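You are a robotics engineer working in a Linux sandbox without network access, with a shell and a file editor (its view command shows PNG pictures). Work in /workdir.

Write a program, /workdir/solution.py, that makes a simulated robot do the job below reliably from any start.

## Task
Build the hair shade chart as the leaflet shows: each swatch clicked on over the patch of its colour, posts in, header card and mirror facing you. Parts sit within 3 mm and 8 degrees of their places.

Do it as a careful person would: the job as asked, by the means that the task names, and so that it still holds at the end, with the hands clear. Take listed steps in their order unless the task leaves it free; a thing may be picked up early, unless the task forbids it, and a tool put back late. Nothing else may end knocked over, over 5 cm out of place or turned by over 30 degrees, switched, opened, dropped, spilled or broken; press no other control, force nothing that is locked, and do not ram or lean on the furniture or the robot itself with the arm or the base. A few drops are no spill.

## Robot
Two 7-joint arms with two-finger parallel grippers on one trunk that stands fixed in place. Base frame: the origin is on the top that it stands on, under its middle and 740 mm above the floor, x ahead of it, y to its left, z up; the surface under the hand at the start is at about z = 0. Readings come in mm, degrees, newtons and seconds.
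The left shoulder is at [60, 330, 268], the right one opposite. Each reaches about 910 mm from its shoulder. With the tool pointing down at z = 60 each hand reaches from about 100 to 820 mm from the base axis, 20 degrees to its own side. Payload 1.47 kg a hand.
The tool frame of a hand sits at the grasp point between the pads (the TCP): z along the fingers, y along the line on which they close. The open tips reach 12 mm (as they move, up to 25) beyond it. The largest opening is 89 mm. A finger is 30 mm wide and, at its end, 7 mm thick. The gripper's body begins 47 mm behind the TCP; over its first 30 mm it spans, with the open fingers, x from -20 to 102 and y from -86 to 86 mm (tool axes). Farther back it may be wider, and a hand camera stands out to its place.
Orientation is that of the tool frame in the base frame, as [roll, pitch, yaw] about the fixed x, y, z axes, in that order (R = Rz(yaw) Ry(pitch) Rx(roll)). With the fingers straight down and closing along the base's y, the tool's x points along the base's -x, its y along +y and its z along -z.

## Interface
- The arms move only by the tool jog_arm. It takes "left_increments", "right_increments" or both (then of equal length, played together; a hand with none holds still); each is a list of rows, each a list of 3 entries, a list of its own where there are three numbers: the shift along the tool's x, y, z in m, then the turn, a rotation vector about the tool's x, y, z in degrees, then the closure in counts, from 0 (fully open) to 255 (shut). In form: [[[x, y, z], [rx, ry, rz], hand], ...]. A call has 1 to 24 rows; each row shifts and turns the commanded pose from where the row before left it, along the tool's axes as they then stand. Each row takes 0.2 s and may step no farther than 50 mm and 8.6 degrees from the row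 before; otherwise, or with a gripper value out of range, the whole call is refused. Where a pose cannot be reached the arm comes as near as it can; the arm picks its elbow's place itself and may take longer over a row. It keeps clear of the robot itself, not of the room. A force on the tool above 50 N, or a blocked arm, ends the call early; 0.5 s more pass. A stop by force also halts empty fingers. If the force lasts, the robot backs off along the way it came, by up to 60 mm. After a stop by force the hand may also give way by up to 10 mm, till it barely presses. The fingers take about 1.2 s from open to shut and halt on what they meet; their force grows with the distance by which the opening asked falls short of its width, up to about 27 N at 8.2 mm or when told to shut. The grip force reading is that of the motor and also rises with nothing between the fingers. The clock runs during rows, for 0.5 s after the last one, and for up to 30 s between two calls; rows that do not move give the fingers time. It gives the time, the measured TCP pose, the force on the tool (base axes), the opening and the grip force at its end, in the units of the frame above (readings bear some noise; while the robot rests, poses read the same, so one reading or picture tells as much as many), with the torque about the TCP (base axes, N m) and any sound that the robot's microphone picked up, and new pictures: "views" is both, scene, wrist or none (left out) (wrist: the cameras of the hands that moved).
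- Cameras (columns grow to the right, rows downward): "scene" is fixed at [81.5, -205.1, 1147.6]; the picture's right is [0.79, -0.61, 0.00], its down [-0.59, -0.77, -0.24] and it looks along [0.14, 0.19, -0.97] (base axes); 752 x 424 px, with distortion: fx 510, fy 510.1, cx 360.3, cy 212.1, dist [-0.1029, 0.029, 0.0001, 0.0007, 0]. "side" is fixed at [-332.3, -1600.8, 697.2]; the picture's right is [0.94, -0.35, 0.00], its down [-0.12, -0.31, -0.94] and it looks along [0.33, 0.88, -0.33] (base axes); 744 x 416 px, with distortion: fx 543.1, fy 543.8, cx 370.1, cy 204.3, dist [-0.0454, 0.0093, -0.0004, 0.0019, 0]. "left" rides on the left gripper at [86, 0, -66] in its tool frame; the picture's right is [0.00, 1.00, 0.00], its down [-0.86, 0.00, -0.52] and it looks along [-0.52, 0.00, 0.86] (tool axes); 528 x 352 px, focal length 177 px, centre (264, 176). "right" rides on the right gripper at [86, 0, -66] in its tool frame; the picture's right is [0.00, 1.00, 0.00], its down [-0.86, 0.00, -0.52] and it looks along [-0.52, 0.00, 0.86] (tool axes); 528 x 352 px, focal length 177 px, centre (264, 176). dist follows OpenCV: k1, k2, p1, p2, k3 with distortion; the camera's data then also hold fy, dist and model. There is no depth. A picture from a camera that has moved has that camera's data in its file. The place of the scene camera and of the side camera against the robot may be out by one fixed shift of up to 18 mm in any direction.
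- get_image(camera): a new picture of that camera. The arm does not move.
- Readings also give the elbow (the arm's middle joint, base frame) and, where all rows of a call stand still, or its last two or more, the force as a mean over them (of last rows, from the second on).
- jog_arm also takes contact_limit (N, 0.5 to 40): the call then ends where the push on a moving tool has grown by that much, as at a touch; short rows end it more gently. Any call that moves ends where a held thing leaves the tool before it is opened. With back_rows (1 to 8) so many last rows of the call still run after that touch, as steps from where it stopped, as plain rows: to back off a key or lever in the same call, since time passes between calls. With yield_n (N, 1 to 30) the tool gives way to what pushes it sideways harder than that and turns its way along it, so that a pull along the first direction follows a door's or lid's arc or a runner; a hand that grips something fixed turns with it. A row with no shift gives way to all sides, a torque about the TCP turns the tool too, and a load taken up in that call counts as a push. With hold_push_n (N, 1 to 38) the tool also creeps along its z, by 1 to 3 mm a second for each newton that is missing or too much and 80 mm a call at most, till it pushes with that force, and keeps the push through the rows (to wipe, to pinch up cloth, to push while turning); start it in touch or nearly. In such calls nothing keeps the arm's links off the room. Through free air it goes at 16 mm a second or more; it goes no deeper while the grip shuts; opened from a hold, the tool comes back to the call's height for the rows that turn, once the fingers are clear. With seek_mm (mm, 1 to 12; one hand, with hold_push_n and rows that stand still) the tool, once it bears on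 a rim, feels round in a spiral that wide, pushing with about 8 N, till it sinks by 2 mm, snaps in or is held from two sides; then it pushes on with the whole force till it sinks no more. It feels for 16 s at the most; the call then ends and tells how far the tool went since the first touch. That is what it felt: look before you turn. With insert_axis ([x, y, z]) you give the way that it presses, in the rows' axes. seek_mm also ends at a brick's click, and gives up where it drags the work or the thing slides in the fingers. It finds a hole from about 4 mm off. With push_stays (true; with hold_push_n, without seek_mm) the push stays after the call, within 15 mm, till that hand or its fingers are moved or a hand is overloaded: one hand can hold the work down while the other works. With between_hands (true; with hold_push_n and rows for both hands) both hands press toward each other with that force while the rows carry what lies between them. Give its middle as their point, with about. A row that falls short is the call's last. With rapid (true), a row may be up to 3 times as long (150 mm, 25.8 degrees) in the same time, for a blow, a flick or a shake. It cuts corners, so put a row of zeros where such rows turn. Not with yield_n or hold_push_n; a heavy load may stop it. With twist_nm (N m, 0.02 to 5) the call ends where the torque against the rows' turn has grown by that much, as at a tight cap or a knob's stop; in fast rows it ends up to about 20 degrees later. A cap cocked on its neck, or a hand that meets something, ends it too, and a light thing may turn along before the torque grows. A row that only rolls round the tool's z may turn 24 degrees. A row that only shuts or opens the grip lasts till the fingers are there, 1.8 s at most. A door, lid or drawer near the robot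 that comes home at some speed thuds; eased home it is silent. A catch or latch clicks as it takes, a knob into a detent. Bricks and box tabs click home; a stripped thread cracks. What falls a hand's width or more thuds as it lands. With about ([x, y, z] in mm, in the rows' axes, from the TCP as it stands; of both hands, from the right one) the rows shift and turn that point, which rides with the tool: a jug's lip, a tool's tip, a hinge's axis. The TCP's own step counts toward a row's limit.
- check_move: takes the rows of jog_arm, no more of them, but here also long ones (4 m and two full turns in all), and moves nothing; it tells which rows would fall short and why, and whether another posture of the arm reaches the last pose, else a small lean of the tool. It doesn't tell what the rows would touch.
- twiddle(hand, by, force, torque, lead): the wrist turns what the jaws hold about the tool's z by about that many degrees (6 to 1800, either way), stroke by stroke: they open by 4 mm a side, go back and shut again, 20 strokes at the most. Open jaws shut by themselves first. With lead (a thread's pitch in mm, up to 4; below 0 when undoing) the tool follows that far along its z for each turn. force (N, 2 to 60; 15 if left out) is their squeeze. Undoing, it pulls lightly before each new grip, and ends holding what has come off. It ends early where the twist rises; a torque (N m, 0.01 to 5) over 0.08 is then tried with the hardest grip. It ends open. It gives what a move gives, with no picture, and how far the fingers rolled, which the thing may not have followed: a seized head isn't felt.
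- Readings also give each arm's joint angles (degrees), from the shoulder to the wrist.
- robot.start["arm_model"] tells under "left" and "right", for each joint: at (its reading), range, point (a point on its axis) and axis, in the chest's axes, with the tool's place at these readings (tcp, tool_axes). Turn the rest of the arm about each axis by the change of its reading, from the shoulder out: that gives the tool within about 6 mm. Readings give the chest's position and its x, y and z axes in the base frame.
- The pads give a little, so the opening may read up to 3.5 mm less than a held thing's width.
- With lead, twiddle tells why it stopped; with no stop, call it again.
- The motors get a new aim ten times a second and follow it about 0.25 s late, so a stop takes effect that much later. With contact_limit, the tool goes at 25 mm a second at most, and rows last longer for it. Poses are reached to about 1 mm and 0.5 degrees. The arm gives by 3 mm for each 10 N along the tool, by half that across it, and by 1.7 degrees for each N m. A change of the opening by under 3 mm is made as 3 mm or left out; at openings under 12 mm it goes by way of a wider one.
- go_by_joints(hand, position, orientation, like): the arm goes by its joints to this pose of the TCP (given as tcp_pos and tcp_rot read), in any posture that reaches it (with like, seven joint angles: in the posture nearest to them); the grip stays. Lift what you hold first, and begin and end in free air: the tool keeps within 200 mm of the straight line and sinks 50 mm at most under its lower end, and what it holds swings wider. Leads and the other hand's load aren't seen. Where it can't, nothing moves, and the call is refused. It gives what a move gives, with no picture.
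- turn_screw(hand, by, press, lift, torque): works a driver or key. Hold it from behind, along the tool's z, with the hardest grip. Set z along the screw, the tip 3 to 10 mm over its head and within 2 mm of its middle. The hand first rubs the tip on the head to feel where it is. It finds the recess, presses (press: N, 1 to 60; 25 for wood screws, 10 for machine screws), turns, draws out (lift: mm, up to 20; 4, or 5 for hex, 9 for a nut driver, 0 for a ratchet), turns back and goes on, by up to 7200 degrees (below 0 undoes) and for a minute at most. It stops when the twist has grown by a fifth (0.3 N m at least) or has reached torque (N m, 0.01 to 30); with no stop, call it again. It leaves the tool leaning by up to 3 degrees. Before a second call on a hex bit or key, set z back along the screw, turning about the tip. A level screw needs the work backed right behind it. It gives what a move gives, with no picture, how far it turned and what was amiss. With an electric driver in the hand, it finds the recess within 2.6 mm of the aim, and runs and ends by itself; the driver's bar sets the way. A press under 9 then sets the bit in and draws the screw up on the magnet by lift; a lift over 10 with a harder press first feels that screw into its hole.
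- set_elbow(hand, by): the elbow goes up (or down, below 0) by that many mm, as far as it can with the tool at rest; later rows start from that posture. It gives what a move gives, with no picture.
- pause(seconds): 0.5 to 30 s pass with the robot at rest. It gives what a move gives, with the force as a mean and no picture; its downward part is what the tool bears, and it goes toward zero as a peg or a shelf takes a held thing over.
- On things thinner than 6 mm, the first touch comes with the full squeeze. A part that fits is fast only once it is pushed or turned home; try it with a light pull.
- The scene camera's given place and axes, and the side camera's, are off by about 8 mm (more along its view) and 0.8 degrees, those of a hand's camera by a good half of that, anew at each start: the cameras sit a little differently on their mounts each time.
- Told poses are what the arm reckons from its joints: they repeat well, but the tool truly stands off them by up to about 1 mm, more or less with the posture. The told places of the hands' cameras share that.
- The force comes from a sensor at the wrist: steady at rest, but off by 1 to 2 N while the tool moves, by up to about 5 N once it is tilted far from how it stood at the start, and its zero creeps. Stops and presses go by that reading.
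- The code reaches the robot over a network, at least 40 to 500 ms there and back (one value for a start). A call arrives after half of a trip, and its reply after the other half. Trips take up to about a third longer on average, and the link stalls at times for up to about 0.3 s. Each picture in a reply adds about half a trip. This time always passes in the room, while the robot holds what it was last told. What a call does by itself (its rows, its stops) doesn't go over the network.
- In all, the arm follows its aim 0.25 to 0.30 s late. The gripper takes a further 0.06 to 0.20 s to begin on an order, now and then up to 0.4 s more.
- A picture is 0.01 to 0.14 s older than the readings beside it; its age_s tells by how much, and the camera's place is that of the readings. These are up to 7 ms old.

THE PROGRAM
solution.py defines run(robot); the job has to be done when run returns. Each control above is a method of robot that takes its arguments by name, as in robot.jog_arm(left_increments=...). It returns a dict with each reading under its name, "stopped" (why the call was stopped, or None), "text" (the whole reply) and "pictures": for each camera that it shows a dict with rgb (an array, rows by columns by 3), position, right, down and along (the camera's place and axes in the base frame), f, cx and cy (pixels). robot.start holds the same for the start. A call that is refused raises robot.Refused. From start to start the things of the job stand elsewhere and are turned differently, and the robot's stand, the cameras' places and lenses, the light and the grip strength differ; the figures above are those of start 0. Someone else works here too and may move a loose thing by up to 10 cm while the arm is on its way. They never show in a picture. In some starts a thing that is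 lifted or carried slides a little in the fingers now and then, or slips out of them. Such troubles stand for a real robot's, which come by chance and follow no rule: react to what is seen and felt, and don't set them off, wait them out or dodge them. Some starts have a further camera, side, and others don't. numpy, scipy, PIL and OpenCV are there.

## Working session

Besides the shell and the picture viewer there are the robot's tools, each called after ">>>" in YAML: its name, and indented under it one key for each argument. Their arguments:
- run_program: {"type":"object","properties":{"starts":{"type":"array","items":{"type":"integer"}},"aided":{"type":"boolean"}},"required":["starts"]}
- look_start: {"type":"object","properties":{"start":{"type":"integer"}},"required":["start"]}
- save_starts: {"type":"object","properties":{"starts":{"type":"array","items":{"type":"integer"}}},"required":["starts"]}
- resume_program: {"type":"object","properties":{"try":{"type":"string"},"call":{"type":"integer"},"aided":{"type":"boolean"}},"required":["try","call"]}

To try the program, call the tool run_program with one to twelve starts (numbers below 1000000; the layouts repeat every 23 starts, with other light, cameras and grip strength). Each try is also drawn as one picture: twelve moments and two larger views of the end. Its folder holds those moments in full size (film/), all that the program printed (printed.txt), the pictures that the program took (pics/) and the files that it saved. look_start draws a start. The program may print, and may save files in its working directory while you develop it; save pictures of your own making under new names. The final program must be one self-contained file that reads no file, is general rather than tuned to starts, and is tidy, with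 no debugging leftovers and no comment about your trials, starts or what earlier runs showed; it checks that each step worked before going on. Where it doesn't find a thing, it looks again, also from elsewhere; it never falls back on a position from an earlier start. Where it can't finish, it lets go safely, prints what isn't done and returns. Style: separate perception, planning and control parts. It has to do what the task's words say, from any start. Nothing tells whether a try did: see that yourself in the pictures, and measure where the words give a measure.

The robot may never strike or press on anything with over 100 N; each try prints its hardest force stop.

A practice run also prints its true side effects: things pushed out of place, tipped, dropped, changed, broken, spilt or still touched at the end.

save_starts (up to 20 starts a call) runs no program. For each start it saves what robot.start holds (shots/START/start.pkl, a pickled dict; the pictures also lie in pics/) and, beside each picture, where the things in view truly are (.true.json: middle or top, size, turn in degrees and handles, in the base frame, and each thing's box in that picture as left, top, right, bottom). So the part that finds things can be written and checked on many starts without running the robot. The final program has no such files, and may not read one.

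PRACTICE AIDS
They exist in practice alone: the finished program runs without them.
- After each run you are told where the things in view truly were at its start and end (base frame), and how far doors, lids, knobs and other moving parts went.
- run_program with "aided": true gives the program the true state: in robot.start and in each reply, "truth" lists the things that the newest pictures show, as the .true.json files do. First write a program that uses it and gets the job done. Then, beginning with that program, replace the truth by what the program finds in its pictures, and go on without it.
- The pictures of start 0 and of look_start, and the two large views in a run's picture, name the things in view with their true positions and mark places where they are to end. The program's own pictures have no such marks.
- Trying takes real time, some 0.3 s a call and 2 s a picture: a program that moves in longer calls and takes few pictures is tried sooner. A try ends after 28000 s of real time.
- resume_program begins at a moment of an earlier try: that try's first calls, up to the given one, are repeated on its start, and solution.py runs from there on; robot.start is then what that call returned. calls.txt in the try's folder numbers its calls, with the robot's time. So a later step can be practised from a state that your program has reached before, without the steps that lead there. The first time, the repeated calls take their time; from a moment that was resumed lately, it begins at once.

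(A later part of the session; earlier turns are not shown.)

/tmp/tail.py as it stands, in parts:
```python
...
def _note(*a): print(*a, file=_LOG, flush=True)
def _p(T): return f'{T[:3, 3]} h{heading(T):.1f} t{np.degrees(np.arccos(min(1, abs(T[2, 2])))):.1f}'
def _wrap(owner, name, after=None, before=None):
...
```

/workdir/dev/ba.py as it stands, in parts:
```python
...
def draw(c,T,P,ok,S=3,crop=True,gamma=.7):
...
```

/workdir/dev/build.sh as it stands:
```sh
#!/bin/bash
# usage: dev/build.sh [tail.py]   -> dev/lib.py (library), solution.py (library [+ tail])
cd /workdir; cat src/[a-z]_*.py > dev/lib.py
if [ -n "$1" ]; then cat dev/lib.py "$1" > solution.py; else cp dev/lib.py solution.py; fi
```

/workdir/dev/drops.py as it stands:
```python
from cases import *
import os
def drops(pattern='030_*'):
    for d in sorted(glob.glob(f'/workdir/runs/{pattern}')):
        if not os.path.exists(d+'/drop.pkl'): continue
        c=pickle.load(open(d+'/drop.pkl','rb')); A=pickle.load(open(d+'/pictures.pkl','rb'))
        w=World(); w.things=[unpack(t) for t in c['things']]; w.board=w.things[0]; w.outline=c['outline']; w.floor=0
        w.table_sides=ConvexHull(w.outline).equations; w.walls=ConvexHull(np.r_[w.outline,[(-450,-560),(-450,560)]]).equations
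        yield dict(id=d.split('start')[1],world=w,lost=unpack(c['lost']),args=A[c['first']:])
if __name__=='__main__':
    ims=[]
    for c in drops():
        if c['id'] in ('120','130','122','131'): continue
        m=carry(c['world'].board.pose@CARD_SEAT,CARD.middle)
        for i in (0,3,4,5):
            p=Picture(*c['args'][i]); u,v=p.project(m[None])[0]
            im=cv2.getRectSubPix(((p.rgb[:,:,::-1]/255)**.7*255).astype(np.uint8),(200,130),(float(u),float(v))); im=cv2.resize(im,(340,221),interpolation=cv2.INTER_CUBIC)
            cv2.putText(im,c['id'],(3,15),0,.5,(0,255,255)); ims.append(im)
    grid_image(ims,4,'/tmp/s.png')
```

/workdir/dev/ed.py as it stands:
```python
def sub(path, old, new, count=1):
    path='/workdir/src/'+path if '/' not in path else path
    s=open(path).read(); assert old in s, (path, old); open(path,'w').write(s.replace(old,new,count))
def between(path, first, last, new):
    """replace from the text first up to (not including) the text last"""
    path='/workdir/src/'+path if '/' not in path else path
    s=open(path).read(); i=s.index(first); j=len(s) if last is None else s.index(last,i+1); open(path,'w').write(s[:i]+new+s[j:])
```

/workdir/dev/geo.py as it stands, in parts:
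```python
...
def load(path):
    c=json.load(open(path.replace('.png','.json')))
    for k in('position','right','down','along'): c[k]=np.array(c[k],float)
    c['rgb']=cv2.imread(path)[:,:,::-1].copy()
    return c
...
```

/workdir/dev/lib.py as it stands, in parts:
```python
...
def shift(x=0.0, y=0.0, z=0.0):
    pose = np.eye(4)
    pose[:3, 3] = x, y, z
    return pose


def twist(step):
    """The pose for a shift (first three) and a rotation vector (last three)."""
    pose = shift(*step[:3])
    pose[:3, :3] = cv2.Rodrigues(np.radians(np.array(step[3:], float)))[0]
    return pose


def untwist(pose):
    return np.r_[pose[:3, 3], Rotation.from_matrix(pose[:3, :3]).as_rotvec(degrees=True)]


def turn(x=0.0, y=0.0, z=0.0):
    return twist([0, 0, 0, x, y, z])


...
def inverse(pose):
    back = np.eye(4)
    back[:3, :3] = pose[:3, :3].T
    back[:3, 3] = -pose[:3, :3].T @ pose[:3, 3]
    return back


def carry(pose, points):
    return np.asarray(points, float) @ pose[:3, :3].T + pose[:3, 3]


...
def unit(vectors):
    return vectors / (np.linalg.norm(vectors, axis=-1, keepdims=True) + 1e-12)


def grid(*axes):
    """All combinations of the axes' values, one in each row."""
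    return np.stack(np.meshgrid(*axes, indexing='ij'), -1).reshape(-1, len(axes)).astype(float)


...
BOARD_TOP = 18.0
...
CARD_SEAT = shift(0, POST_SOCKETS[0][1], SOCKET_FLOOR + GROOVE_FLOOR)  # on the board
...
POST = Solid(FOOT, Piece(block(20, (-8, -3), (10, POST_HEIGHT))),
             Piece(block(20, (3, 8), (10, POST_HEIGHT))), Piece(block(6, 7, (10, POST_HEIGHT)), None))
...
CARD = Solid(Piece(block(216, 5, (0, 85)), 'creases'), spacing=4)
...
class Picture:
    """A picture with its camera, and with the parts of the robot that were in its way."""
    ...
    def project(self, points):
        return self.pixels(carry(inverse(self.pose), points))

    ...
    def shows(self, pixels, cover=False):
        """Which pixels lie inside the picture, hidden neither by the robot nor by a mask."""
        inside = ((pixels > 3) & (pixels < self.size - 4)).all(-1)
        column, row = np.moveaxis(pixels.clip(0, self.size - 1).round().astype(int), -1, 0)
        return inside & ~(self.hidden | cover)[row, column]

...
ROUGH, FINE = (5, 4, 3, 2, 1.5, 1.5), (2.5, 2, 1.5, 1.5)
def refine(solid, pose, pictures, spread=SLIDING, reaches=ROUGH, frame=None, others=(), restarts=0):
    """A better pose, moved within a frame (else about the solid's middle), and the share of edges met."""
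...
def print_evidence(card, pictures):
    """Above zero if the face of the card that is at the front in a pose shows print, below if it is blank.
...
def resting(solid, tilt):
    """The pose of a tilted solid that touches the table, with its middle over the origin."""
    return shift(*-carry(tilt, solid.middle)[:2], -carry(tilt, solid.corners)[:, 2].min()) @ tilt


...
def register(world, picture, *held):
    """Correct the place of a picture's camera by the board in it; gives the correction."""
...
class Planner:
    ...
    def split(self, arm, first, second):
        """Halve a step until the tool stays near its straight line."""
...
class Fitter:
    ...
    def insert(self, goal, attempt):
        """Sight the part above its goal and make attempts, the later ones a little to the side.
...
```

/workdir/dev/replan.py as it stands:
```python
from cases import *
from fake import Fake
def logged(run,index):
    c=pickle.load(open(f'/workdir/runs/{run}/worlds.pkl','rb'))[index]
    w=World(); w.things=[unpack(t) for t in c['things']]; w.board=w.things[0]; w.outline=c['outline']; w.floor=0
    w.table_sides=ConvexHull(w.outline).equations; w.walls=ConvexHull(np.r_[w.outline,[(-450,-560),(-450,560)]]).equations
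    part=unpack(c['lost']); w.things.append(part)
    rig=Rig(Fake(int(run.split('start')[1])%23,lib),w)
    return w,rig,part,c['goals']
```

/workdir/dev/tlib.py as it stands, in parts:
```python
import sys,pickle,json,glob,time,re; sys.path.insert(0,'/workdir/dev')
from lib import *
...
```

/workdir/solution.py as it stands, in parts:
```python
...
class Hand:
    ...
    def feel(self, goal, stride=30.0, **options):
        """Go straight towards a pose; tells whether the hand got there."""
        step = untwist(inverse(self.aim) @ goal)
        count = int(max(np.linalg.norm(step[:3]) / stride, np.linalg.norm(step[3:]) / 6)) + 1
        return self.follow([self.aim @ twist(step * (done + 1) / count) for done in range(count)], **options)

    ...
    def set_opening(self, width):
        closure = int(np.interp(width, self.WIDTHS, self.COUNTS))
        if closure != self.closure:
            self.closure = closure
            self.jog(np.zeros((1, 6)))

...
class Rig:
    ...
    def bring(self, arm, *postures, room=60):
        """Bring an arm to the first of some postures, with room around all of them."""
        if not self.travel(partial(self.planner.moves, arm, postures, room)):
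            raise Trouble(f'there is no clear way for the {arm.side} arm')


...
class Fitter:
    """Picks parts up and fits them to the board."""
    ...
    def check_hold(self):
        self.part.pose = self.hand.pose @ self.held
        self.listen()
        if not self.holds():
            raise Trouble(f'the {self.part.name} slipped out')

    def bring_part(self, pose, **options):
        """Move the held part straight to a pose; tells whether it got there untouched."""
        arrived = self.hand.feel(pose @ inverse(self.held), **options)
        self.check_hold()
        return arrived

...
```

View /workdir/v/a.png

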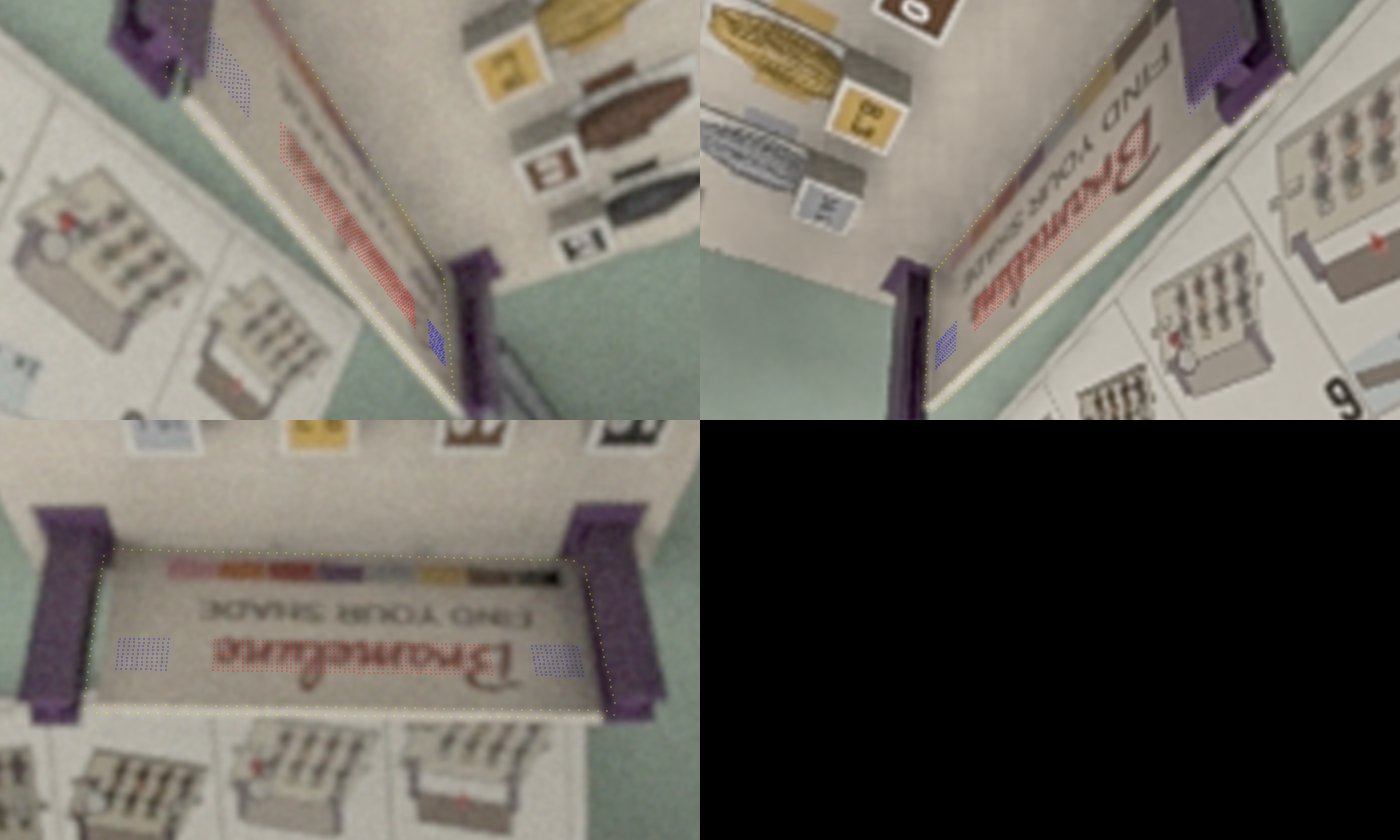

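```bash
cd /workdir; cat dev/tail_cardslip.py; sed -n 84,106p src/d_xfind.py
```

```text
# ---- dev: no swatches; the card is let fall once, above its goal or on its way, and the program goes on
_lift = Fitter.lift; _LAST = [None]; _DONE = []
_wrap(Errand, 'plan', lambda r, *a: _LAST.__setitem__(0, r))
def _lift2(self):
    _lift(self)
    part, hand, transfer = self.part, self.hand, _LAST[0]
    if part.solid is not CARD or _DONE: return
    _DONE.append(1)
    chance = np.random.default_rng(int(abs(self.rig.robot.start['left_tcp_pos'][0]) * 10) + _SEED)
    first, last = transfer.pick.postures[-1], transfer.place.postures[-1]
    self.rig.bring(transfer.arm, *transfer.place.postures[::-2])
    share = min(1, chance.uniform(*_SHARES))
    if share < 1:
        self.rig.travel(partial(self.planner.route, hand.arm, first + share * (last - first)))
        way = unit(np.diff(hand.arm.tool(np.array([first, last]))[:, :2, 3], axis=0)[0])
        hand.closure = int(np.interp(22, hand.WIDTHS, hand.COUNTS))
        hand.follow([shift(*way * 12 * k) @ hand.aim for k in (1, 2, 3)])
    else:
        hand.feel(shift(*chance.normal(size=2) * chance.choice((1, 3, 5)), 0) @ hand.aim)
        hand.set_opening(14)
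    hand.jog(np.zeros((3, 6))); hand.set_opening(0)
    _note('DEV DROP', part.name, round(share, 2), _p(hand.pose @ self.held))
    self.check_hold()
Fitter.lift = _lift2
_SEED, _SHARES = 0, (1, 1.1)
_list_steps = list_steps
def list_steps(world, pictures):
    return [step for step in _list_steps(world, pictures) if step[0].solid in (POST, CARD)]

def find_dropped_card(world, pictures):
    """The pose of the card if it stands in the posts' grooves, tipped or not, or leans on the posts; else None."""
    seat, chance = world.board.pose @ CARD_SEAT, np.random.default_rng(0)
    floor = world.board.pose @ shift(*CARD_SEAT[:2, 3], BOARD_TOP)
    guesses = [seat] + [floor @ resting(CARD, turn(y=tip)) for tip in (-23, -15, -7, 7, 15, 23)]
    guesses += [floor @ shift(y=side * 13) @ resting(CARD, turn(x=side * lean)) for side, lean in grid((-1, 1), (0, 12, 25))]

    def fitted(guess):
        return refine(CARD, guess, pictures, (8, 5, 8, 6, 6, 4), (8, 6, *ROUGH[1:]), seat @ shift(*CARD.middle))

    fits = [fitted(guess @ shift(along)) for guess in guesses for along in (-10, 0, 10)]
    for _ in range(20):
        fits.append(fitted(max(fits, key=itemgetter(1))[0] @ twist(chance.normal(0, (5, 3, 5, 3, 3, 1)))))
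    pose, met = max(fits, key=itemgetter(1))
    posts = [thing for thing in world.things if thing.solid is POST]
    if refine(CARD, seat, pictures, (2, 2, 2, 1, 1, 2), ROUGH[1:], seat, posts)[1] > max(met - 0.15, 0.6):
        pose = seat
    elif met < 0.7:
        return None
    return pose if print_evidence(pose, pictures) > 0 else None
```

```bash
cd /workdir; cat > dev/t_card2.py <<'EOF'
from replan import *
from drops import drops
import lib,re,sys
def cases():
    for c in drops():
        w=c['world']; P=[Picture(*a) for a in c['args']]; seat=w.board.pose@CARD_SEAT; m=carry(seat,CARD.middle)
        front=[p for p in P if unit(p.eye-m)@-seat[:3,1]>0.25 and p.shows(p.project(carry(seat,CARD.corners))).mean()>.7][:3]
        for p in front: register(w,p)
        yield c['id'],w,front
    for run in [f'043_start10{i}' for i in range(8)]+['044_start175']+sys.argv[1:]:
        L=open(f'/workdir/runs/{run}/log.txt').read().split('\n')
        args=pickle.load(open(f'/workdir/runs/{run}/pictures.pkl','rb'))
        W=pickle.load(open(f'/workdir/runs/{run}/worlds.pkl','rb'))
        w,rig,part,goals=logged(run,len(W)-1); w.things.remove(part)
        seen=[];n=0;k=0
        for line in L:
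            m=re.match(r'\s+#\d+ picture (\d+) (left|right)',line)
            if m: seen.append(int(m[1]))
            if line.startswith('SEARCH'): n=0
            if line.startswith('CARD'):
                n+=1
                if n==2 and k<2:
                    k+=1
                    P=[Picture(*args[i]) for i in seen[-3:]]
                    for p in P: register(w,p)
                    yield run[-3:],w,P
def find(world,pictures,masked):
    seat, chance = world.board.pose @ CARD_SEAT, np.random.default_rng(0)
    posts = [thing for thing in world.things if thing.solid is POST]
    floor = world.board.pose @ shift(*CARD_SEAT[:2, 3], BOARD_TOP)
    guesses = [seat] + [floor @ resting(CARD, turn(y=tip)) for tip in (-23, -15, -7, 7, 15, 23)]
    guesses += [floor @ shift(y=side * 13) @ resting(CARD, turn(x=side * lean)) for side, lean in grid((-1, 1), (0, 12, 25))]
    def fitted(guess):
        return refine(CARD, guess, pictures, (8, 5, 8, 6, 6, 4), (8, 6, *ROUGH[1:]), seat @ shift(*CARD.middle), posts if masked else ())
    fits = [fitted(guess @ shift(along)) for guess in guesses for along in (-10, 0, 10)]
    for _ in range(20):
        fits.append(fitted(max(fits, key=itemgetter(1))[0] @ twist(chance.normal(0, (5, 3, 5, 3, 3, 1)))))
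    pose, met = max(fits, key=itemgetter(1))
    s=refine(CARD, seat, pictures, (2, 2, 2, 1, 1, 2), ROUGH[1:], seat, posts)[1]
    return pose,met,s
if __name__=='__main__':
  for name,w,P in cases():
    out=[name,len(P)]
    for masked in (0,1):
        pose,met,s=find(w,P,masked)
        out+=['|',carry(pose,CARD.middle).round(),untwist(inverse(w.board.pose@CARD_SEAT)@pose)[3:].round(),round(met,2)]
    print(*out,'seat',round(s,2),flush=True)
EOF
time python3 dev/t_card2.py
```

```text
120 3 | [433.  99.  88.] [ 2. -1. -1.] 0.77 | [447. 112.  68.] [26. -2. -1.] 0.71 seat 0.76
121 3 | [438. -10. 104.] [ 4. 25. -2.] 0.88 | [438. -10. 104.] [ 4. 25. -1.] 0.96 seat 0.35
122 3 | [387.  -6. 102.] [  1. -25.   0.] 0.89 | [387.  -5. 102.] [  1. -24.   0.] 0.94 seat 0.36
123 2 | [438.  81. 106.] [  6. -26.   1.] 0.9 | [436.  81. 107.] [  6. -26.   2.] 0.91 seat 0.39
124 3 | [387. 141.  74.] [ 1.  6. -0.] 0.9 | [387. 141.  73.] [ 1.  6. -0.] 0.96 seat 0.58
126 3 | [459. 194.  70.] [-5.  1.  1.] 0.7 | [453. 198.  71.] [ 3. -3. -2.] 0.69 seat 0.51
127 3 | [374. 145.  61.] [1. 0. 0.] 0.77 | [393. 141.  62.] [24.  2.  1.] 0.73 seat 0.46
128 3 | [439.  88. 102.] [ 1. 24. -0.] 0.81 | [442.  87. 103.] [ 7. 25.  0.] 0.92 seat 0.3
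129 2 | [458.  97.  42.] [26.  1.  0.] 0.51 | [462.  97.  61.] [ 2. -1. -0.] 0.52 seat 0.2
130 3 | [429.  97.  90.] [2. 1. 2.] 0.89 | [433.  92.  87.] [2. 0. 0.] 0.93 seat 0.91
131 3 | [439.  -7. 103.] [ 1. 25.  0.] 0.88 | [442.  -6. 103.] [ 5. 25. -1.] 0.91 seat 0.55
100 3 | [438. 104.  83.] [ 0. -0. -0.] 0.88 | [438.  90.  83.] [ 0. -0.  0.] 1.0 seat 1.0
101 3 | [402. 146.  83.] [-2.  1. -3.] 0.45 | [409. 140.  61.] [ 6. -1. -1.] 0.41 seat 0.25
101 3 | [407. 139.  60.] [9. 5. 2.] 0.44 | [419. 136.  76.] [-20.  21.  17.] 0.47 seat 0.18
102 3 | [438.  35. 101.] [ 0. 24.  0.] 0.9 | [442.  36. 101.] [ 5. 24. -1.] 0.92 seat 0.43
103 3 | [438. 195. 104.] [ 1. 25. -1.] 0.87 | [438. 195. 104.] [ 1. 25. -1.] 0.89 seat 0.43
104 3 | [405. 144.  61.] [11. -4. -3.] 0.48 | [409. 140.  58.] [10. -3. -2.] 0.45 seat 0.28
104 3 | [424. 146.  57.] [-12.  -1.   0.] 0.44 | [429. 133.  63.] [-27. -16. -14.] 0.49 seat 0.26
105 3 | [439.  91. 102.] [  1. -25.   0.] 0.93 | [439.  91. 102.] [  1. -25.   0.] 0.96 seat 0.42
106 3 | [455.  89.  60.] [16.  4.  1.] 0.51 | [444.  93.  76.] [17.  8.  3.] 0.62 seat 0.35
106 3 | [459.  89.  59.] [12.  4.  2.] 0.53 | [457.  93.  61.] [12.  4.  2.] 0.55 seat 0.33
107 3 | [457.  88.  52.] [17.  4.  2.] 0.63 | [453.  92.  57.] [18.  3.  1.] 0.69 seat 0.43
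107 3 | [455.  90.  54.] [18.  3.  1.] 0.62 | [452.  95.  58.] [18.  3.  1.] 0.68 seat 0.42
175 3 | [452.  95.  56.] [ 1. -1. -3.] 0.79 | [450.  97.  59.] [ 2. -0. -2.] 0.9 seat 0.42
175 3 | [450.  96.  59.] [ 2. -1. -3.] 0.78 | [452.  92.  60.] [ 6. -0. -2.] 0.9 seat 0.42
real	1m17.982s
user	1m17.731s
sys	0m0.676s
```

```bash
cd /workdir; cat > /tmp/v.py <<'EOF'
import sys; sys.path.insert(0,'/workdir/dev')
from t_card2 import *
ims=[]
for name,w,P in cases():
    if name not in ('126','127','129'): continue
    pose,met,s=find(w,P,0)
    row=[]
    for p in P:
        im=draw(p,[(CARD,pose)],S=3)
        u,v=(p.project(carry(pose,CARD.middle)[None])[0]*3).astype(int)
        im=cv2.getRectSubPix(im,(520,330),(float(u),float(v))); cv2.putText(im,f'{name} {met:.2f}',(3,15),0,.5,(0,255,255)); row.append(im)
    ims.append(np.hstack((row+[row[0]*0])[:3]))
    if len(ims)==3: break
cv2.imwrite('/workdir/v/a.png',np.vstack(ims))
EOF
python3 /tmp/v.py
```

```text
(no output)
```

View /workdir/v/a.png

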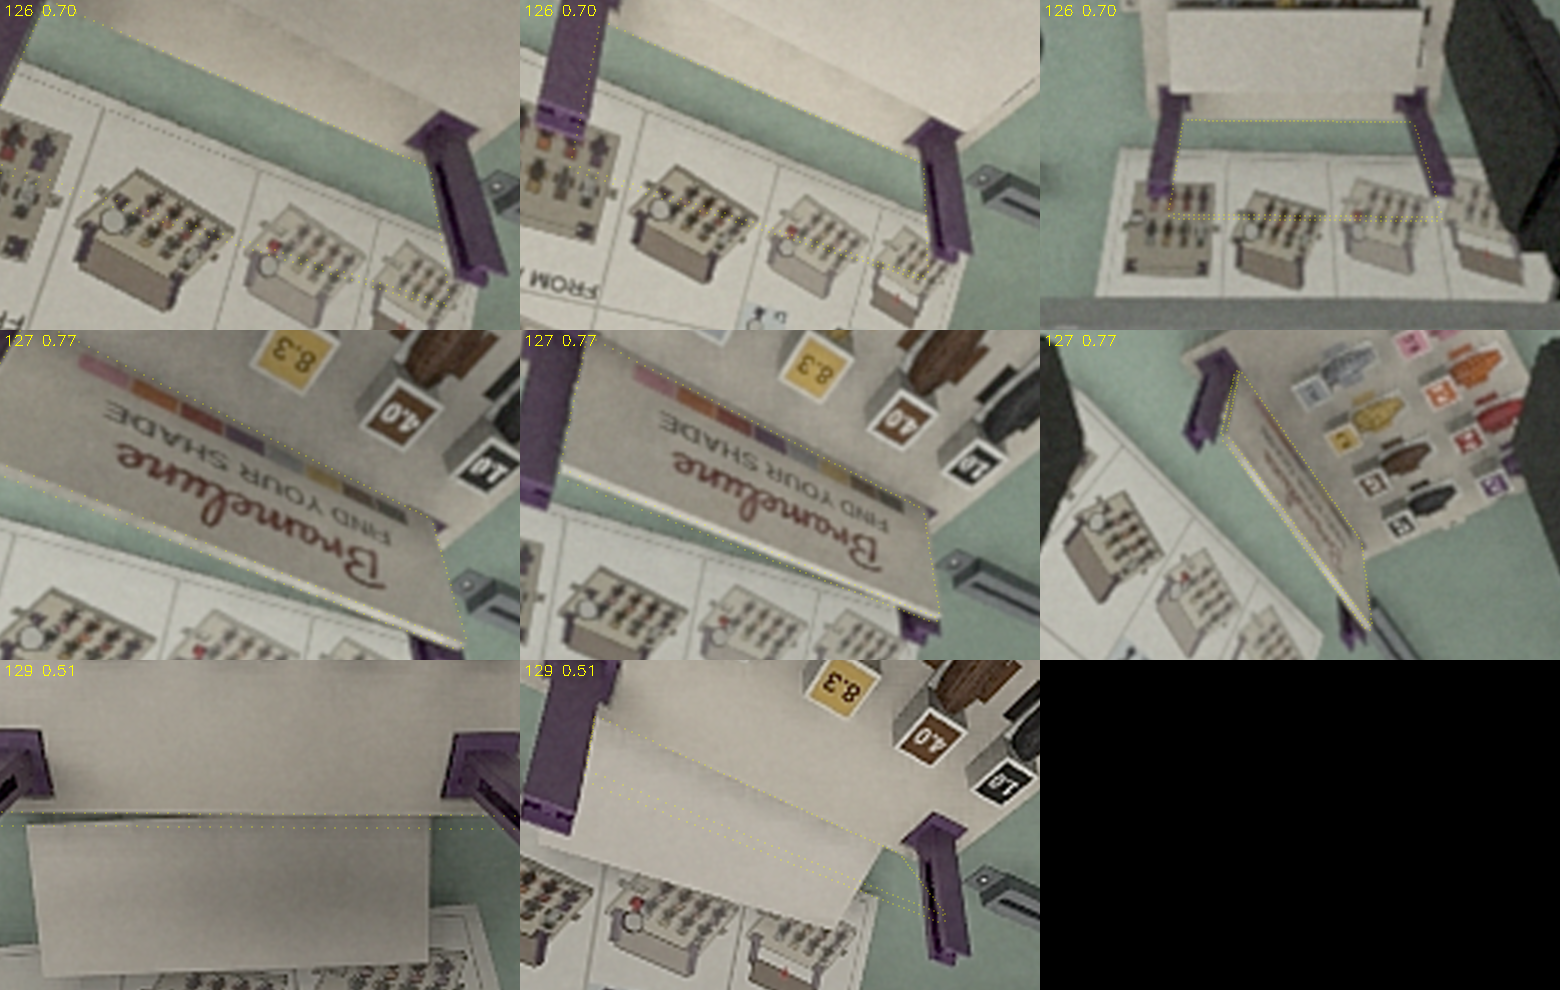

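```bash
cd /workdir; cat > /tmp/v.py <<'EOF'
import sys; sys.path.insert(0,'/workdir/dev')
from t_card2 import *
for name,w,P in cases():
    pose,met,s=find(w,P,0)
    if s>max(met-.15,.6): pose=w.board.pose@CARD_SEAT
    print(name,round(met,2),round(s,2),[(round(print_evidence(pose,[p]),2),round(-unit(carry(inverse(pose),p.eye)-CARD.middle)[1],2)) for p in P].__repr__().replace('np.float64',''),flush=True)
EOF
python3 /tmp/v.py
```

```text
120 0.77 0.76 [((0.33), (0.68)), ((0.3), (0.74)), ((0.1), (0.51))]
121 0.88 0.35 [((0.39), (0.72)), ((0.35), (0.76)), ((0.39), (0.73))]
122 0.89 0.36 [((0.35), (0.75)), ((0.35), (0.78)), ((0.26), (0.72))]
123 0.9 0.39 [((0.46), (0.7)), ((0.43), (0.74))]
124 0.9 0.58 [((0.49), (0.6)), ((0.41), (0.64)), ((0.14), (0.38))]
126 0.7 0.51 [((-0.21), (0.72)), ((-0.19), (0.73)), ((-0.18), (0.81))]
127 0.77 0.46 [((0.44), (0.56)), ((0.26), (0.59)), ((0.12), (0.35))]
128 0.81 0.3 [((0.29), (0.75)), ((0.25), (0.79)), ((0.2), (0.42))]
129 0.51 0.2 [(0.0, (-0.05)), ((-0.36), (0.28))]
130 0.89 0.91 [((0.31), (0.63)), ((0.23), (0.66)), ((0.31), (0.74))]
131 0.88 0.55 [((0.1), (0.36)), ((0.55), (0.77)), ((0.47), (0.8))]
100 0.88 1.0 [((0.09), (0.37)), ((0.09), (0.39)), ((0.36), (0.76))]
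101 0.45 0.25 [((-0.27), (0.69)), ((-0.42), (0.48)), ((-0.08), (0.8))]
101 0.44 0.18 [((-0.28), (0.63)), ((-0.35), (0.28)), ((-0.52), (0.33))]
102 0.9 0.43 [((0.19), (0.39)), ((0.2), (0.41)), ((0.35), (0.8))]
103 0.87 0.43 [((0.61), (0.68)), ((0.19), (0.41)), ((0.22), (0.52))]
104 0.48 0.28 [((-0.24), (0.5)), ((-0.45), (0.31)), ((-0.37), (0.6))]
104 0.44 0.26 [((-0.18), (0.88)), ((-0.38), (0.59)), ((-0.31), (0.57))]
105 0.93 0.42 [((0.44), (0.79)), ((0.26), (0.39)), ((0.28), (0.4))]
106 0.51 0.35 [(0.0, (0.24)), (0.0, (0.21)), ((-0.28), (0.55))]
106 0.53 0.33 [((-0.14), (0.61)), ((-0.5), (0.31)), ((-0.35), (0.26))]
107 0.63 0.43 [(0.0, (0.22)), (0.0, (0.18)), ((0.14), (0.53))]
107 0.62 0.42 [((0.16), (0.52)), (0.0, (0.2)), (0.0, (0.18))]
175 0.79 0.42 [((-0.15), (0.33)), ((-0.08), (0.42)), ((0.16), (0.71))]
175 0.78 0.42 [((0.1), (0.59)), ((-0.05), (0.41)), ((-0.09), (0.32))]
```

```bash
cd /workdir; cat > /tmp/e.py <<'EOF'
import sys; sys.path.insert(0,'/workdir/dev')
from ed import *
sub('src/d_xfind.py', "    return pose if print_evidence(pose, pictures) > 0 else None\n", "    return pose if any(print_evidence(pose, [picture]) > 0 for picture in pictures) else None\n")
EOF
python3 /tmp/e.py
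cat > dev/tail_cardlean.py <<'EOF'

# ---- dev: no swatches; the card is left standing once beside the posts, and the program goes on
_lift = Fitter.lift; _LAST = [None]; _DONE = []
_wrap(Errand, 'plan', lambda r, *a: _LAST.__setitem__(0, r))
def _lift2(self):
    _lift(self)
    part, hand, transfer = self.part, self.hand, _LAST[0]
    if part.solid is not CARD or _DONE: return
    _DONE.append(1)
    chance = np.random.default_rng(int(abs(self.rig.robot.start['left_tcp_pos'][0]) * 10) + _SEED)
    self.rig.bring(transfer.arm, *transfer.place.postures[::-2])
    side = chance.choice((1, 1, -1)); lean = chance.uniform(2, 6) if side > 0 else chance.uniform(2, 14)
    pose = self.world.board.pose @ shift(chance.uniform(-14, 14), 100 + side * (12.5 + 85 * np.sin(np.radians(lean))), BOARD_TOP) @ turn(x=side * lean)
    self.bring_part(shift(z=110) @ pose); self.bring_part(pose, contact_limit=3)
    hand.set_opening(14); hand.feel(shift(z=60) @ hand.aim); hand.set_opening(0)
    _note('DEV DROP', part.name, side, _p(pose), carry(pose, CARD.middle))
    self.check_hold()
Fitter.lift = _lift2
_SEED = 0
_list_steps = list_steps
def list_steps(world, pictures):
    return [step for step in _list_steps(world, pictures) if step[0].solid in (POST, CARD)]
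EOF
cat dev/tail_log.py dev/tail_cardlean.py > /tmp/tail.py; dev/build.sh /tmp/tail.py
```

```text
(no output)
```

>>> run_program:
  starts: [100,101,102,103,104,106,107,109]

```text
start 100: the program ran to its end; ended at 409 s after 220 calls; force stops 0; side effects: none; picture: runs/045_start100/film.png
truly, at the start (base frame, mm): grooved post middle [158.0, -15.0, 52.0], turned 43.0 degrees; grooved post middle [95.0, -94.0, 52.0], turned -135.0 degrees; header card middle [465.0, 410.0, 47.0], turned -90.0 degrees; small mirror middle [483.0, -120.0, 47.0], turned 165.0 degrees; black hair swatch middle [465.0, -235.0, 9.0], turned 13.0 degrees; brown hair swatch middle [397.0, 327.0, 9.0], turned 148.0 degrees; gold hair swatch middle [645.0, -253.0, 9.0], turned -126.0 degrees; silver hair swatch middle [233.0, 385.0, 9.0], turned 35.0 degrees; purple hair swatch middle [360.0, -220.0, 9.0], turned 169.0 degrees; red hair swatch middle [356.0, 414.0, 9.0], turned -64.0 degrees; orange hair swatch middle [605.0, 323.0, 9.0], turned 75.0 degrees; pink hair swatch middle [211.0, -337.0, 9.0], turned 85.0 degrees; leaflet middle [651.0, 35.0, 133.0], turned -92.0 degrees
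truly, at the end (base frame, mm): grooved post middle [437.0, 202.0, 58.0], turned 90.0 degrees; grooved post middle [437.0, -22.0, 58.0], turned 90.0 degrees; header card middle [437.0, 90.0, 84.0], turned -90.0 degrees; small mirror middle [483.0, -120.0, 47.0], turned 165.0 degrees; black hair swatch middle [465.0, -235.0, 9.0], turned 13.0 degrees; brown hair swatch middle [397.0, 327.0, 9.0], turned 148.0 degrees; gold hair swatch middle [645.0, -253.0, 9.0], turned -126.0 degrees; silver hair swatch middle [233.0, 385.0, 9.0], turned 35.0 degrees; purple hair swatch middle [360.0, -220.0, 9.0], turned 169.0 degrees; red hair swatch middle [356.0, 414.0, 9.0], turned -64.0 degrees; orange hair swatch middle [605.0, 323.0, 9.0], turned 75.0 degrees; pink hair swatch middle [211.0, -337.0, 9.0], turned 85.0 degrees; leaflet middle [651.0, 35.0, 133.0], turned -92.0 degrees
Not fitted: a swatch that was not found, a swatch that was not found, a swatch that was not found, a swatch that was not found, a swatch that was not found, a swatch that was not found, a swatch that was not found, a swatch that was not found, a mirror that was not found.

start 101: the program ran to its end; ended at 418 s after 192 calls; force stops 0; side effects: none; picture: runs/045_start101/film.png
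truly, at the start (base frame, mm): grooved post middle [217.0, -306.0, 52.0], turned -143.0 degrees; grooved post middle [480.0, -218.0, 52.0], turned -173.0 degrees; header card middle [415.0, 460.0, 47.0], turned -90.0 degrees; small mirror middle [380.0, -314.0, 47.0], turned -38.0 degrees; black hair swatch middle [116.0, 109.0, 9.0], turned 169.0 degrees; brown hair swatch middle [294.0, 405.0, 9.0], turned -29.0 degrees; gold hair swatch middle [270.0, -77.0, 9.0], turned -66.0 degrees; silver hair swatch middle [182.0, 488.0, 9.0], turned -153.0 degrees; purple hair swatch middle [333.0, -151.0, 9.0], turned 97.0 degrees; red hair swatch middle [202.0, 319.0, 9.0], turned -142.0 degrees; orange hair swatch middle [331.0, 574.0, 9.0], turned 155.0 degrees; pink hair swatch middle [121.0, -154.0, 9.0], turned 6.0 degrees; sealed tint gloves carton middle [630.0, -400.0, 45.0], turned -82.0 degrees; leaflet middle [582.0, 37.0, 133.0], turned -97.0 degrees; sealed cotton pads carton middle [630.0, -680.0, 45.0], turned -89.0 degrees
truly, at the end (base frame, mm): grooved post middle [387.0, 28.0, 58.0], turned 90.0 degrees; grooved post middle [387.0, 253.0, 58.0], turned -90.0 degrees; header card middle [387.0, 140.0, 84.0], turned -90.0 degrees; small mirror middle [380.0, -314.0, 47.0], turned -38.0 degrees; black hair swatch middle [116.0, 109.0, 9.0], turned 169.0 degrees; brown hair swatch middle [294.0, 405.0, 9.0], turned -29.0 degrees; gold hair swatch middle [270.0, -77.0, 9.0], turned -66.0 degrees; silver hair swatch middle [182.0, 488.0, 9.0], turned -153.0 degrees; purple hair swatch middle [333.0, -151.0, 9.0], turned 97.0 degrees; red hair swatch middle [202.0, 319.0, 9.0], turned -142.0 degrees; orange hair swatch middle [331.0, 574.0, 9.0],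 turned 155.0 degrees; pink hair swatch middle [121.0, -154.0, 9.0], turned 6.0 degrees; leaflet middle [582.0, 37.0, 133.0], turned -97.0 degrees
Not fitted: a swatch that was not found, a swatch that was not found, a swatch that was not found, a swatch that was not found, a swatch that was not found, a swatch that was not found, a swatch that was not found, a swatch that was not found, a mirror that was not found.

start 102: the program ran to its end; ended at 352 s after 176 calls; force stops 0; side effects: none; picture: runs/045_start102/film.png
truly, at the start (base frame, mm): grooved post middle [452.0, -371.0, 52.0], turned -144.0 degrees; grooved post middle [258.0, -303.0, 52.0], turned 36.0 degrees; header card middle [465.0, 360.0, 47.0], turned -90.0 degrees; small mirror middle [434.0, -268.0, 47.0], turned -144.0 degrees; black hair swatch middle [150.0, -142.0, 9.0], turned -13.0 degrees; brown hair swatch middle [373.0, 298.0, 9.0], turned 63.0 degrees; gold hair swatch middle [69.0, -224.0, 9.0], turned -27.0 degrees; silver hair swatch middle [275.0, 216.0, 9.0], turned -110.0 degrees; purple hair swatch middle [264.0, -400.0, 9.0], turned -10.0 degrees; red hair swatch middle [376.0, 422.0, 9.0], turned -12.0 degrees; orange hair swatch middle [431.0, 445.0, 9.0], turned 7.0 degrees; pink hair swatch middle [502.0, -82.0, 9.0], turned -174.0 degrees; sealed tint gloves carton middle [680.0, -500.0, 45.0], turned -82.0 degrees; leaflet middle [657.0, 54.0, 133.0], turned -89.0 degrees
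truly, at the end (base frame, mm): grooved post middle [437.0, -72.0, 58.0], turned 90.0 degrees; grooved post middle [437.0, 152.0, 58.0], turned -90.0 degrees; header card middle [437.0, 39.0, 84.0], turned -90.0 degrees; small mirror middle [434.0, -268.0, 47.0], turned -144.0 degrees; black hair swatch middle [150.0, -142.0, 9.0], turned -13.0 degrees; brown hair swatch middle [373.0, 298.0, 9.0], turned 63.0 degrees; gold hair swatch middle [69.0, -224.0, 9.0], turned -27.0 degrees; silver hair swatch middle [275.0, 216.0, 9.0], turned -110.0 degrees; purple hair swatch middle [264.0, -400.0, 9.0], turned -10.0 degrees; red hair swatch middle [376.0, 422.0, 9.0], turned -12.0 degrees; orange hair swatch middle [431.0, 445.0, 9.0], turned 7.0 degrees; pink hair swatch middle [502.0, -82.0, 9.0], turned -174.0 degrees; leaflet middle [657.0, 54.0, 133.0], turned -89.0 degrees
Not fitted: a swatch that was not found, a swatch that was not found, a swatch that was not found, a swatch that was not found, a swatch that was not found, a swatch that was not found, a swatch that was not found, a swatch that was not found, a mirror that was not found.

start 103: the program ran to its end; ended at 291 s after 164 calls; force stops 0; side effects: none; picture: runs/045_start103/film.png
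truly, at the start (base frame, mm): grooved post middle [168.0, -6.0, 52.0], turned 134.0 degrees; grooved post middle [472.0, 11.0, 52.0], turned -27.0 degrees; header card middle [465.0, 510.0, 47.0], turned -90.0 degrees; small mirror middle [543.0, -89.0, 47.0], turned -39.0 degrees; black hair swatch middle [174.0, -191.0, 9.0], turned -166.0 degrees; brown hair swatch middle [86.0, 458.0, 9.0], turned 171.0 degrees; gold hair swatch middle [134.0, 109.0, 9.0], turned 138.0 degrees; silver hair swatch middle [278.0, 500.0, 9.0], turned -122.0 degrees; purple hair swatch middle [432.0, -185.0, 9.0], turned -106.0 degrees; red hair swatch middle [89.0, 589.0, 9.0], turned -79.0 degrees; orange hair swatch middle [361.0, 584.0, 9.0], turned -174.0 degrees; pink hair swatch middle [267.0, -22.0, 9.0], turned 35.0 degrees; leaflet middle [615.0, 225.0, 133.0], turned -92.0 degrees
truly, at the end (base frame, mm): grooved post middle [437.0, 78.0, 58.0], turned -90.0 degrees; grooved post middle [438.0, 302.0, 58.0], turned 90.0 degrees; header card middle [491.0, 184.0, 28.0], turned -92.0 degrees; small mirror middle [543.0, -89.0, 47.0], turned -39.0 degrees; black hair swatch middle [174.0, -191.0, 9.0], turned -166.0 degrees; brown hair swatch middle [86.0, 458.0, 9.0], turned 171.0 degrees; gold hair swatch middle [134.0, 109.0, 9.0], turned 138.0 degrees; silver hair swatch middle [278.0, 500.0, 9.0], turned -122.0 degrees; purple hair swatch middle [432.0, -185.0, 9.0], turned -106.0 degrees; red hair swatch middle [89.0, 589.0, 9.0], turned -79.0 degrees; orange hair swatch middle [361.0, 584.0, 9.0], turned -174.0 degrees; pink hair swatch middle [267.0, -22.0, 9.0], turned 35.0 degrees; leaflet middle [615.0, 225.0, 133.0], turned -92.0 degrees
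Trouble: the header card is lost.
Trouble: the header card is lost.
Not fitted: header card, a swatch that was not found, a swatch that was not found, a swatch that was not found, a swatch that was not found, a swatch that was not found, a swatch that was not found, a swatch that was not found, a swatch that was not found, a mirror that was not found.

start 104: the program ran to its end; ended at 360 s after 184 calls; force stops 0; side effects: none; picture: runs/045_start104/film.png
truly, at the start (base frame, mm): grooved post middle [381.0, -136.0, 52.0], turned -80.0 degrees; grooved post middle [346.0, -276.0, 52.0], turned 27.0 degrees; header card middle [415.0, 460.0, 47.0], turned -90.0 degrees; small mirror middle [243.0, -230.0, 47.0], turned 134.0 degrees; black hair swatch middle [20.0, -117.0, 9.0], turned 22.0 degrees; brown hair swatch middle [227.0, 390.0, 9.0], turned 133.0 degrees; gold hair swatch middle [300.0, -100.0, 9.0], turned -179.0 degrees; silver hair swatch middle [32.0, 434.0, 9.0], turned -20.0 degrees; purple hair swatch middle [437.0, -270.0, 9.0], turned -49.0 degrees; red hair swatch middle [206.0, 593.0, 9.0], turned 68.0 degrees; orange hair swatch middle [32.0, 214.0, 9.0], turned 120.0 degrees; pink hair swatch middle [327.0, -387.0, 9.0], turned -77.0 degrees; leaflet middle [592.0, 164.0, 133.0], turned -84.0 degrees; sealed tint gloves carton middle [630.0, -400.0, 45.0], turned -82.0 degrees
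truly, at the end (base frame, mm): grooved post middle [387.0, 253.0, 58.0], turned -90.0 degrees; grooved post middle [387.0, 28.0, 58.0], turned 90.0 degrees; header card middle [387.0, 140.0, 84.0], turned -90.0 degrees; small mirror middle [243.0, -230.0, 47.0], turned 134.0 degrees; black hair swatch middle [20.0, -117.0, 9.0], turned 22.0 degrees; brown hair swatch middle [227.0, 390.0, 9.0], turned 133.0 degrees; gold hair swatch middle [300.0, -100.0, 9.0], turned -179.0 degrees; silver hair swatch middle [32.0, 434.0, 9.0], turned -20.0 degrees; purple hair swatch middle [437.0, -270.0, 9.0], turned -49.0 degrees; red hair swatch middle [206.0, 593.0, 9.0], turned 68.0 degrees; orange hair swatch middle [32.0, 214.0, 9.0], turned 120.0 degrees; pink hair swatch middle [327.0, -387.0, 9.0], turned -77.0 degrees; leaflet middle [592.0, 164.0, 133.0], turned -84.0 degrees
Not fitted: a swatch that was not found, a swatch that was not found, a swatch that was not found, a swatch that was not found, a swatch that was not found, a swatch that was not found, a swatch that was not found, a swatch that was not found, a mirror that was not found.

start 106: the program ran to its end; ended at 276 s after 168 calls; force stops 0; side effects: none; picture: runs/045_start106/film.png
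truly, at the start (base frame, mm): grooved post middle [479.0, -119.0, 52.0], turned -180.0 degrees; grooved post middle [438.0, -173.0, 52.0], turned 16.0 degrees; header card middle [465.0, 410.0, 47.0], turned -90.0 degrees; small mirror middle [390.0, -345.0, 47.0], turned 117.0 degrees; black hair swatch middle [328.0, -123.0, 9.0], turned -60.0 degrees; brown hair swatch middle [120.0, 150.0, 9.0], turned 9.0 degrees; gold hair swatch middle [348.0, -444.0, 9.0], turned 27.0 degrees; silver hair swatch middle [283.0, 492.0, 9.0], turned -82.0 degrees; purple hair swatch middle [146.0, -84.0, 9.0], turned -7.0 degrees; red hair swatch middle [154.0, 248.0, 9.0], turned -136.0 degrees; orange hair swatch middle [311.0, 415.0, 9.0], turned -29.0 degrees; pink hair swatch middle [378.0, -245.0, 9.0], turned -77.0 degrees; leaflet middle [641.0, 26.0, 133.0], turned -83.0 degrees; sealed tint gloves carton middle [680.0, -450.0, 45.0], turned -82.0 degrees; sealed cotton pads carton middle [680.0, -730.0, 45.0], turned -89.0 degrees
truly, at the end (base frame, mm): grooved post middle [437.0, 203.0, 58.0], turned -90.0 degrees; grooved post middle [437.0, -22.0, 58.0], turned 90.0 degrees; header card middle [437.0, 90.0, 84.0], turned -90.0 degrees; small mirror middle [390.0, -345.0, 47.0], turned 117.0 degrees; black hair swatch middle [328.0, -123.0, 9.0], turned -60.0 degrees; brown hair swatch middle [120.0, 150.0, 9.0], turned 9.0 degrees; gold hair swatch middle [348.0, -444.0, 9.0], turned 27.0 degrees; silver hair swatch middle [283.0, 492.0, 9.0], turned -82.0 degrees; purple hair swatch middle [146.0, -84.0, 9.0], turned -7.0 degrees; red hair swatch middle [154.0, 248.0, 9.0], turned -136.0 degrees; orange hair swatch middle [311.0, 415.0, 9.0], turned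 -29.0 degrees; pink hair swatch middle [378.0, -245.0, 9.0], turned -77.0 degrees; leaflet middle [641.0, 26.0, 133.0], turned -83.0 degrees
Not fitted: a swatch that was not found, a swatch that was not found, a swatch that was not found, a swatch that was not found, a swatch that was not found, a swatch that was not found, a swatch that was not found, a swatch that was not found, a mirror that was not found.

start 107: the program ran to its end; ended at 304 s after 178 calls; force stops 0; side effects: none; picture: runs/045_start107/film.png
truly, at the start (base frame, mm): grooved post middle [297.0, -165.0, 52.0], turned -39.0 degrees; grooved post middle [457.0, -98.0, 52.0], turned 63.0 degrees; header card middle [465.0, 410.0, 47.0], turned -90.0 degrees; small mirror middle [150.0, -55.0, 47.0], turned 176.0 degrees; black hair swatch middle [152.0, 90.0, 9.0], turned -28.0 degrees; brown hair swatch middle [596.0, 414.0, 9.0], turned 160.0 degrees; gold hair swatch middle [461.0, -219.0, 9.0], turned -178.0 degrees; silver hair swatch middle [403.0, 394.0, 9.0], turned -13.0 degrees; purple hair swatch middle [591.0, -175.0, 9.0], turned 47.0 degrees; red hair swatch middle [210.0, 319.0, 9.0], turned -15.0 degrees; orange hair swatch middle [506.0, 127.0, 9.0], turned -8.0 degrees; pink hair swatch middle [432.0, -319.0, 9.0], turned -74.0 degrees; leaflet middle [652.0, 102.0, 133.0], turned -92.0 degrees; sealed tint gloves carton middle [680.0, -450.0, 45.0], turned -82.0 degrees
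truly, at the end (base frame, mm): grooved post middle [437.0, -22.0, 58.0], turned 90.0 degrees; grooved post middle [437.0, 202.0, 58.0], turned -90.0 degrees; header card middle [437.0, 89.0, 84.0], turned -90.0 degrees; small mirror middle [150.0, -55.0, 47.0], turned 176.0 degrees; black hair swatch middle [152.0, 90.0, 9.0], turned -28.0 degrees; brown hair swatch middle [596.0, 414.0, 9.0], turned 160.0 degrees; gold hair swatch middle [461.0, -219.0, 9.0], turned -178.0 degrees; silver hair swatch middle [403.0, 394.0, 9.0], turned -13.0 degrees; purple hair swatch middle [591.0, -175.0, 9.0], turned 47.0 degrees; red hair swatch middle [210.0, 319.0, 9.0], turned -15.0 degrees; orange hair swatch middle [506.0, 127.0, 9.0], turned -8.0 degrees; pink hair swatch middle [432.0, -319.0, 9.0], turned -74.0 degrees; leaflet middle [652.0, 102.0, 133.0], turned -92.0 degrees
Not fitted: a swatch that was not found, a swatch that was not found, a swatch that was not found, a swatch that was not found, a swatch that was not found, a swatch that was not found, a swatch that was not found, a swatch that was not found, a mirror that was not found.

start 109: the program ran to its end; ended at 337 s after 176 calls; force stops 0; side effects: none; picture: runs/045_start109/film.png
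truly, at the start (base frame, mm): grooved post middle [215.0, -436.0, 52.0], turned 5.0 degrees; grooved post middle [458.0, -463.0, 52.0], turned -31.0 degrees; header card middle [465.0, 310.0, 47.0], turned -90.0 degrees; small mirror middle [174.0, -183.0, 47.0], turned 142.0 degrees; black hair swatch middle [66.0, -178.0, 9.0], turned 130.0 degrees; brown hair swatch middle [390.0, 192.0, 9.0], turned 146.0 degrees; gold hair swatch middle [311.0, -256.0, 9.0], turned -171.0 degrees; silver hair swatch middle [307.0, 307.0, 9.0], turned -29.0 degrees; purple hair swatch middle [167.0, -307.0, 9.0], turned 104.0 degrees; red hair swatch middle [558.0, 374.0, 9.0], turned -96.0 degrees; orange hair swatch middle [603.0, 266.0, 9.0], turned -119.0 degrees; pink hair swatch middle [300.0, -378.0, 9.0], turned -35.0 degrees; leaflet middle [627.0, -40.0, 133.0], turned -81.0 degrees
truly, at the end (base frame, mm): grooved post middle [437.0, 102.0, 58.0], turned 90.0 degrees; grooved post middle [437.0, -122.0, 58.0], turned 90.0 degrees; header card middle [437.0, -9.0, 84.0], turned -90.0 degrees; small mirror middle [174.0, -183.0, 47.0], turned 142.0 degrees; black hair swatch middle [66.0, -178.0, 9.0], turned 130.0 degrees; brown hair swatch middle [390.0, 192.0, 9.0], turned 146.0 degrees; gold hair swatch middle [311.0, -256.0, 9.0], turned -171.0 degrees; silver hair swatch middle [307.0, 307.0, 9.0], turned -29.0 degrees; purple hair swatch middle [167.0, -307.0, 9.0], turned 104.0 degrees; red hair swatch middle [558.0, 374.0, 9.0], turned -96.0 degrees; orange hair swatch middle [603.0, 266.0, 9.0], turned -119.0 degrees; pink hair swatch middle [300.0, -378.0, 9.0], turned -35.0 degrees; leaflet middle [627.0, -40.0, 133.0], turned -81.0 degrees; sealed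 tint gloves carton middle [680.0, -550.0, 45.0], turned -82.0 degrees
Not fitted: a swatch that was not found, a swatch that was not found, a swatch that was not found, a swatch that was not found, a swatch that was not found, a swatch that was not found, a swatch that was not found, a swatch that was not found, a mirror that was not found.
```

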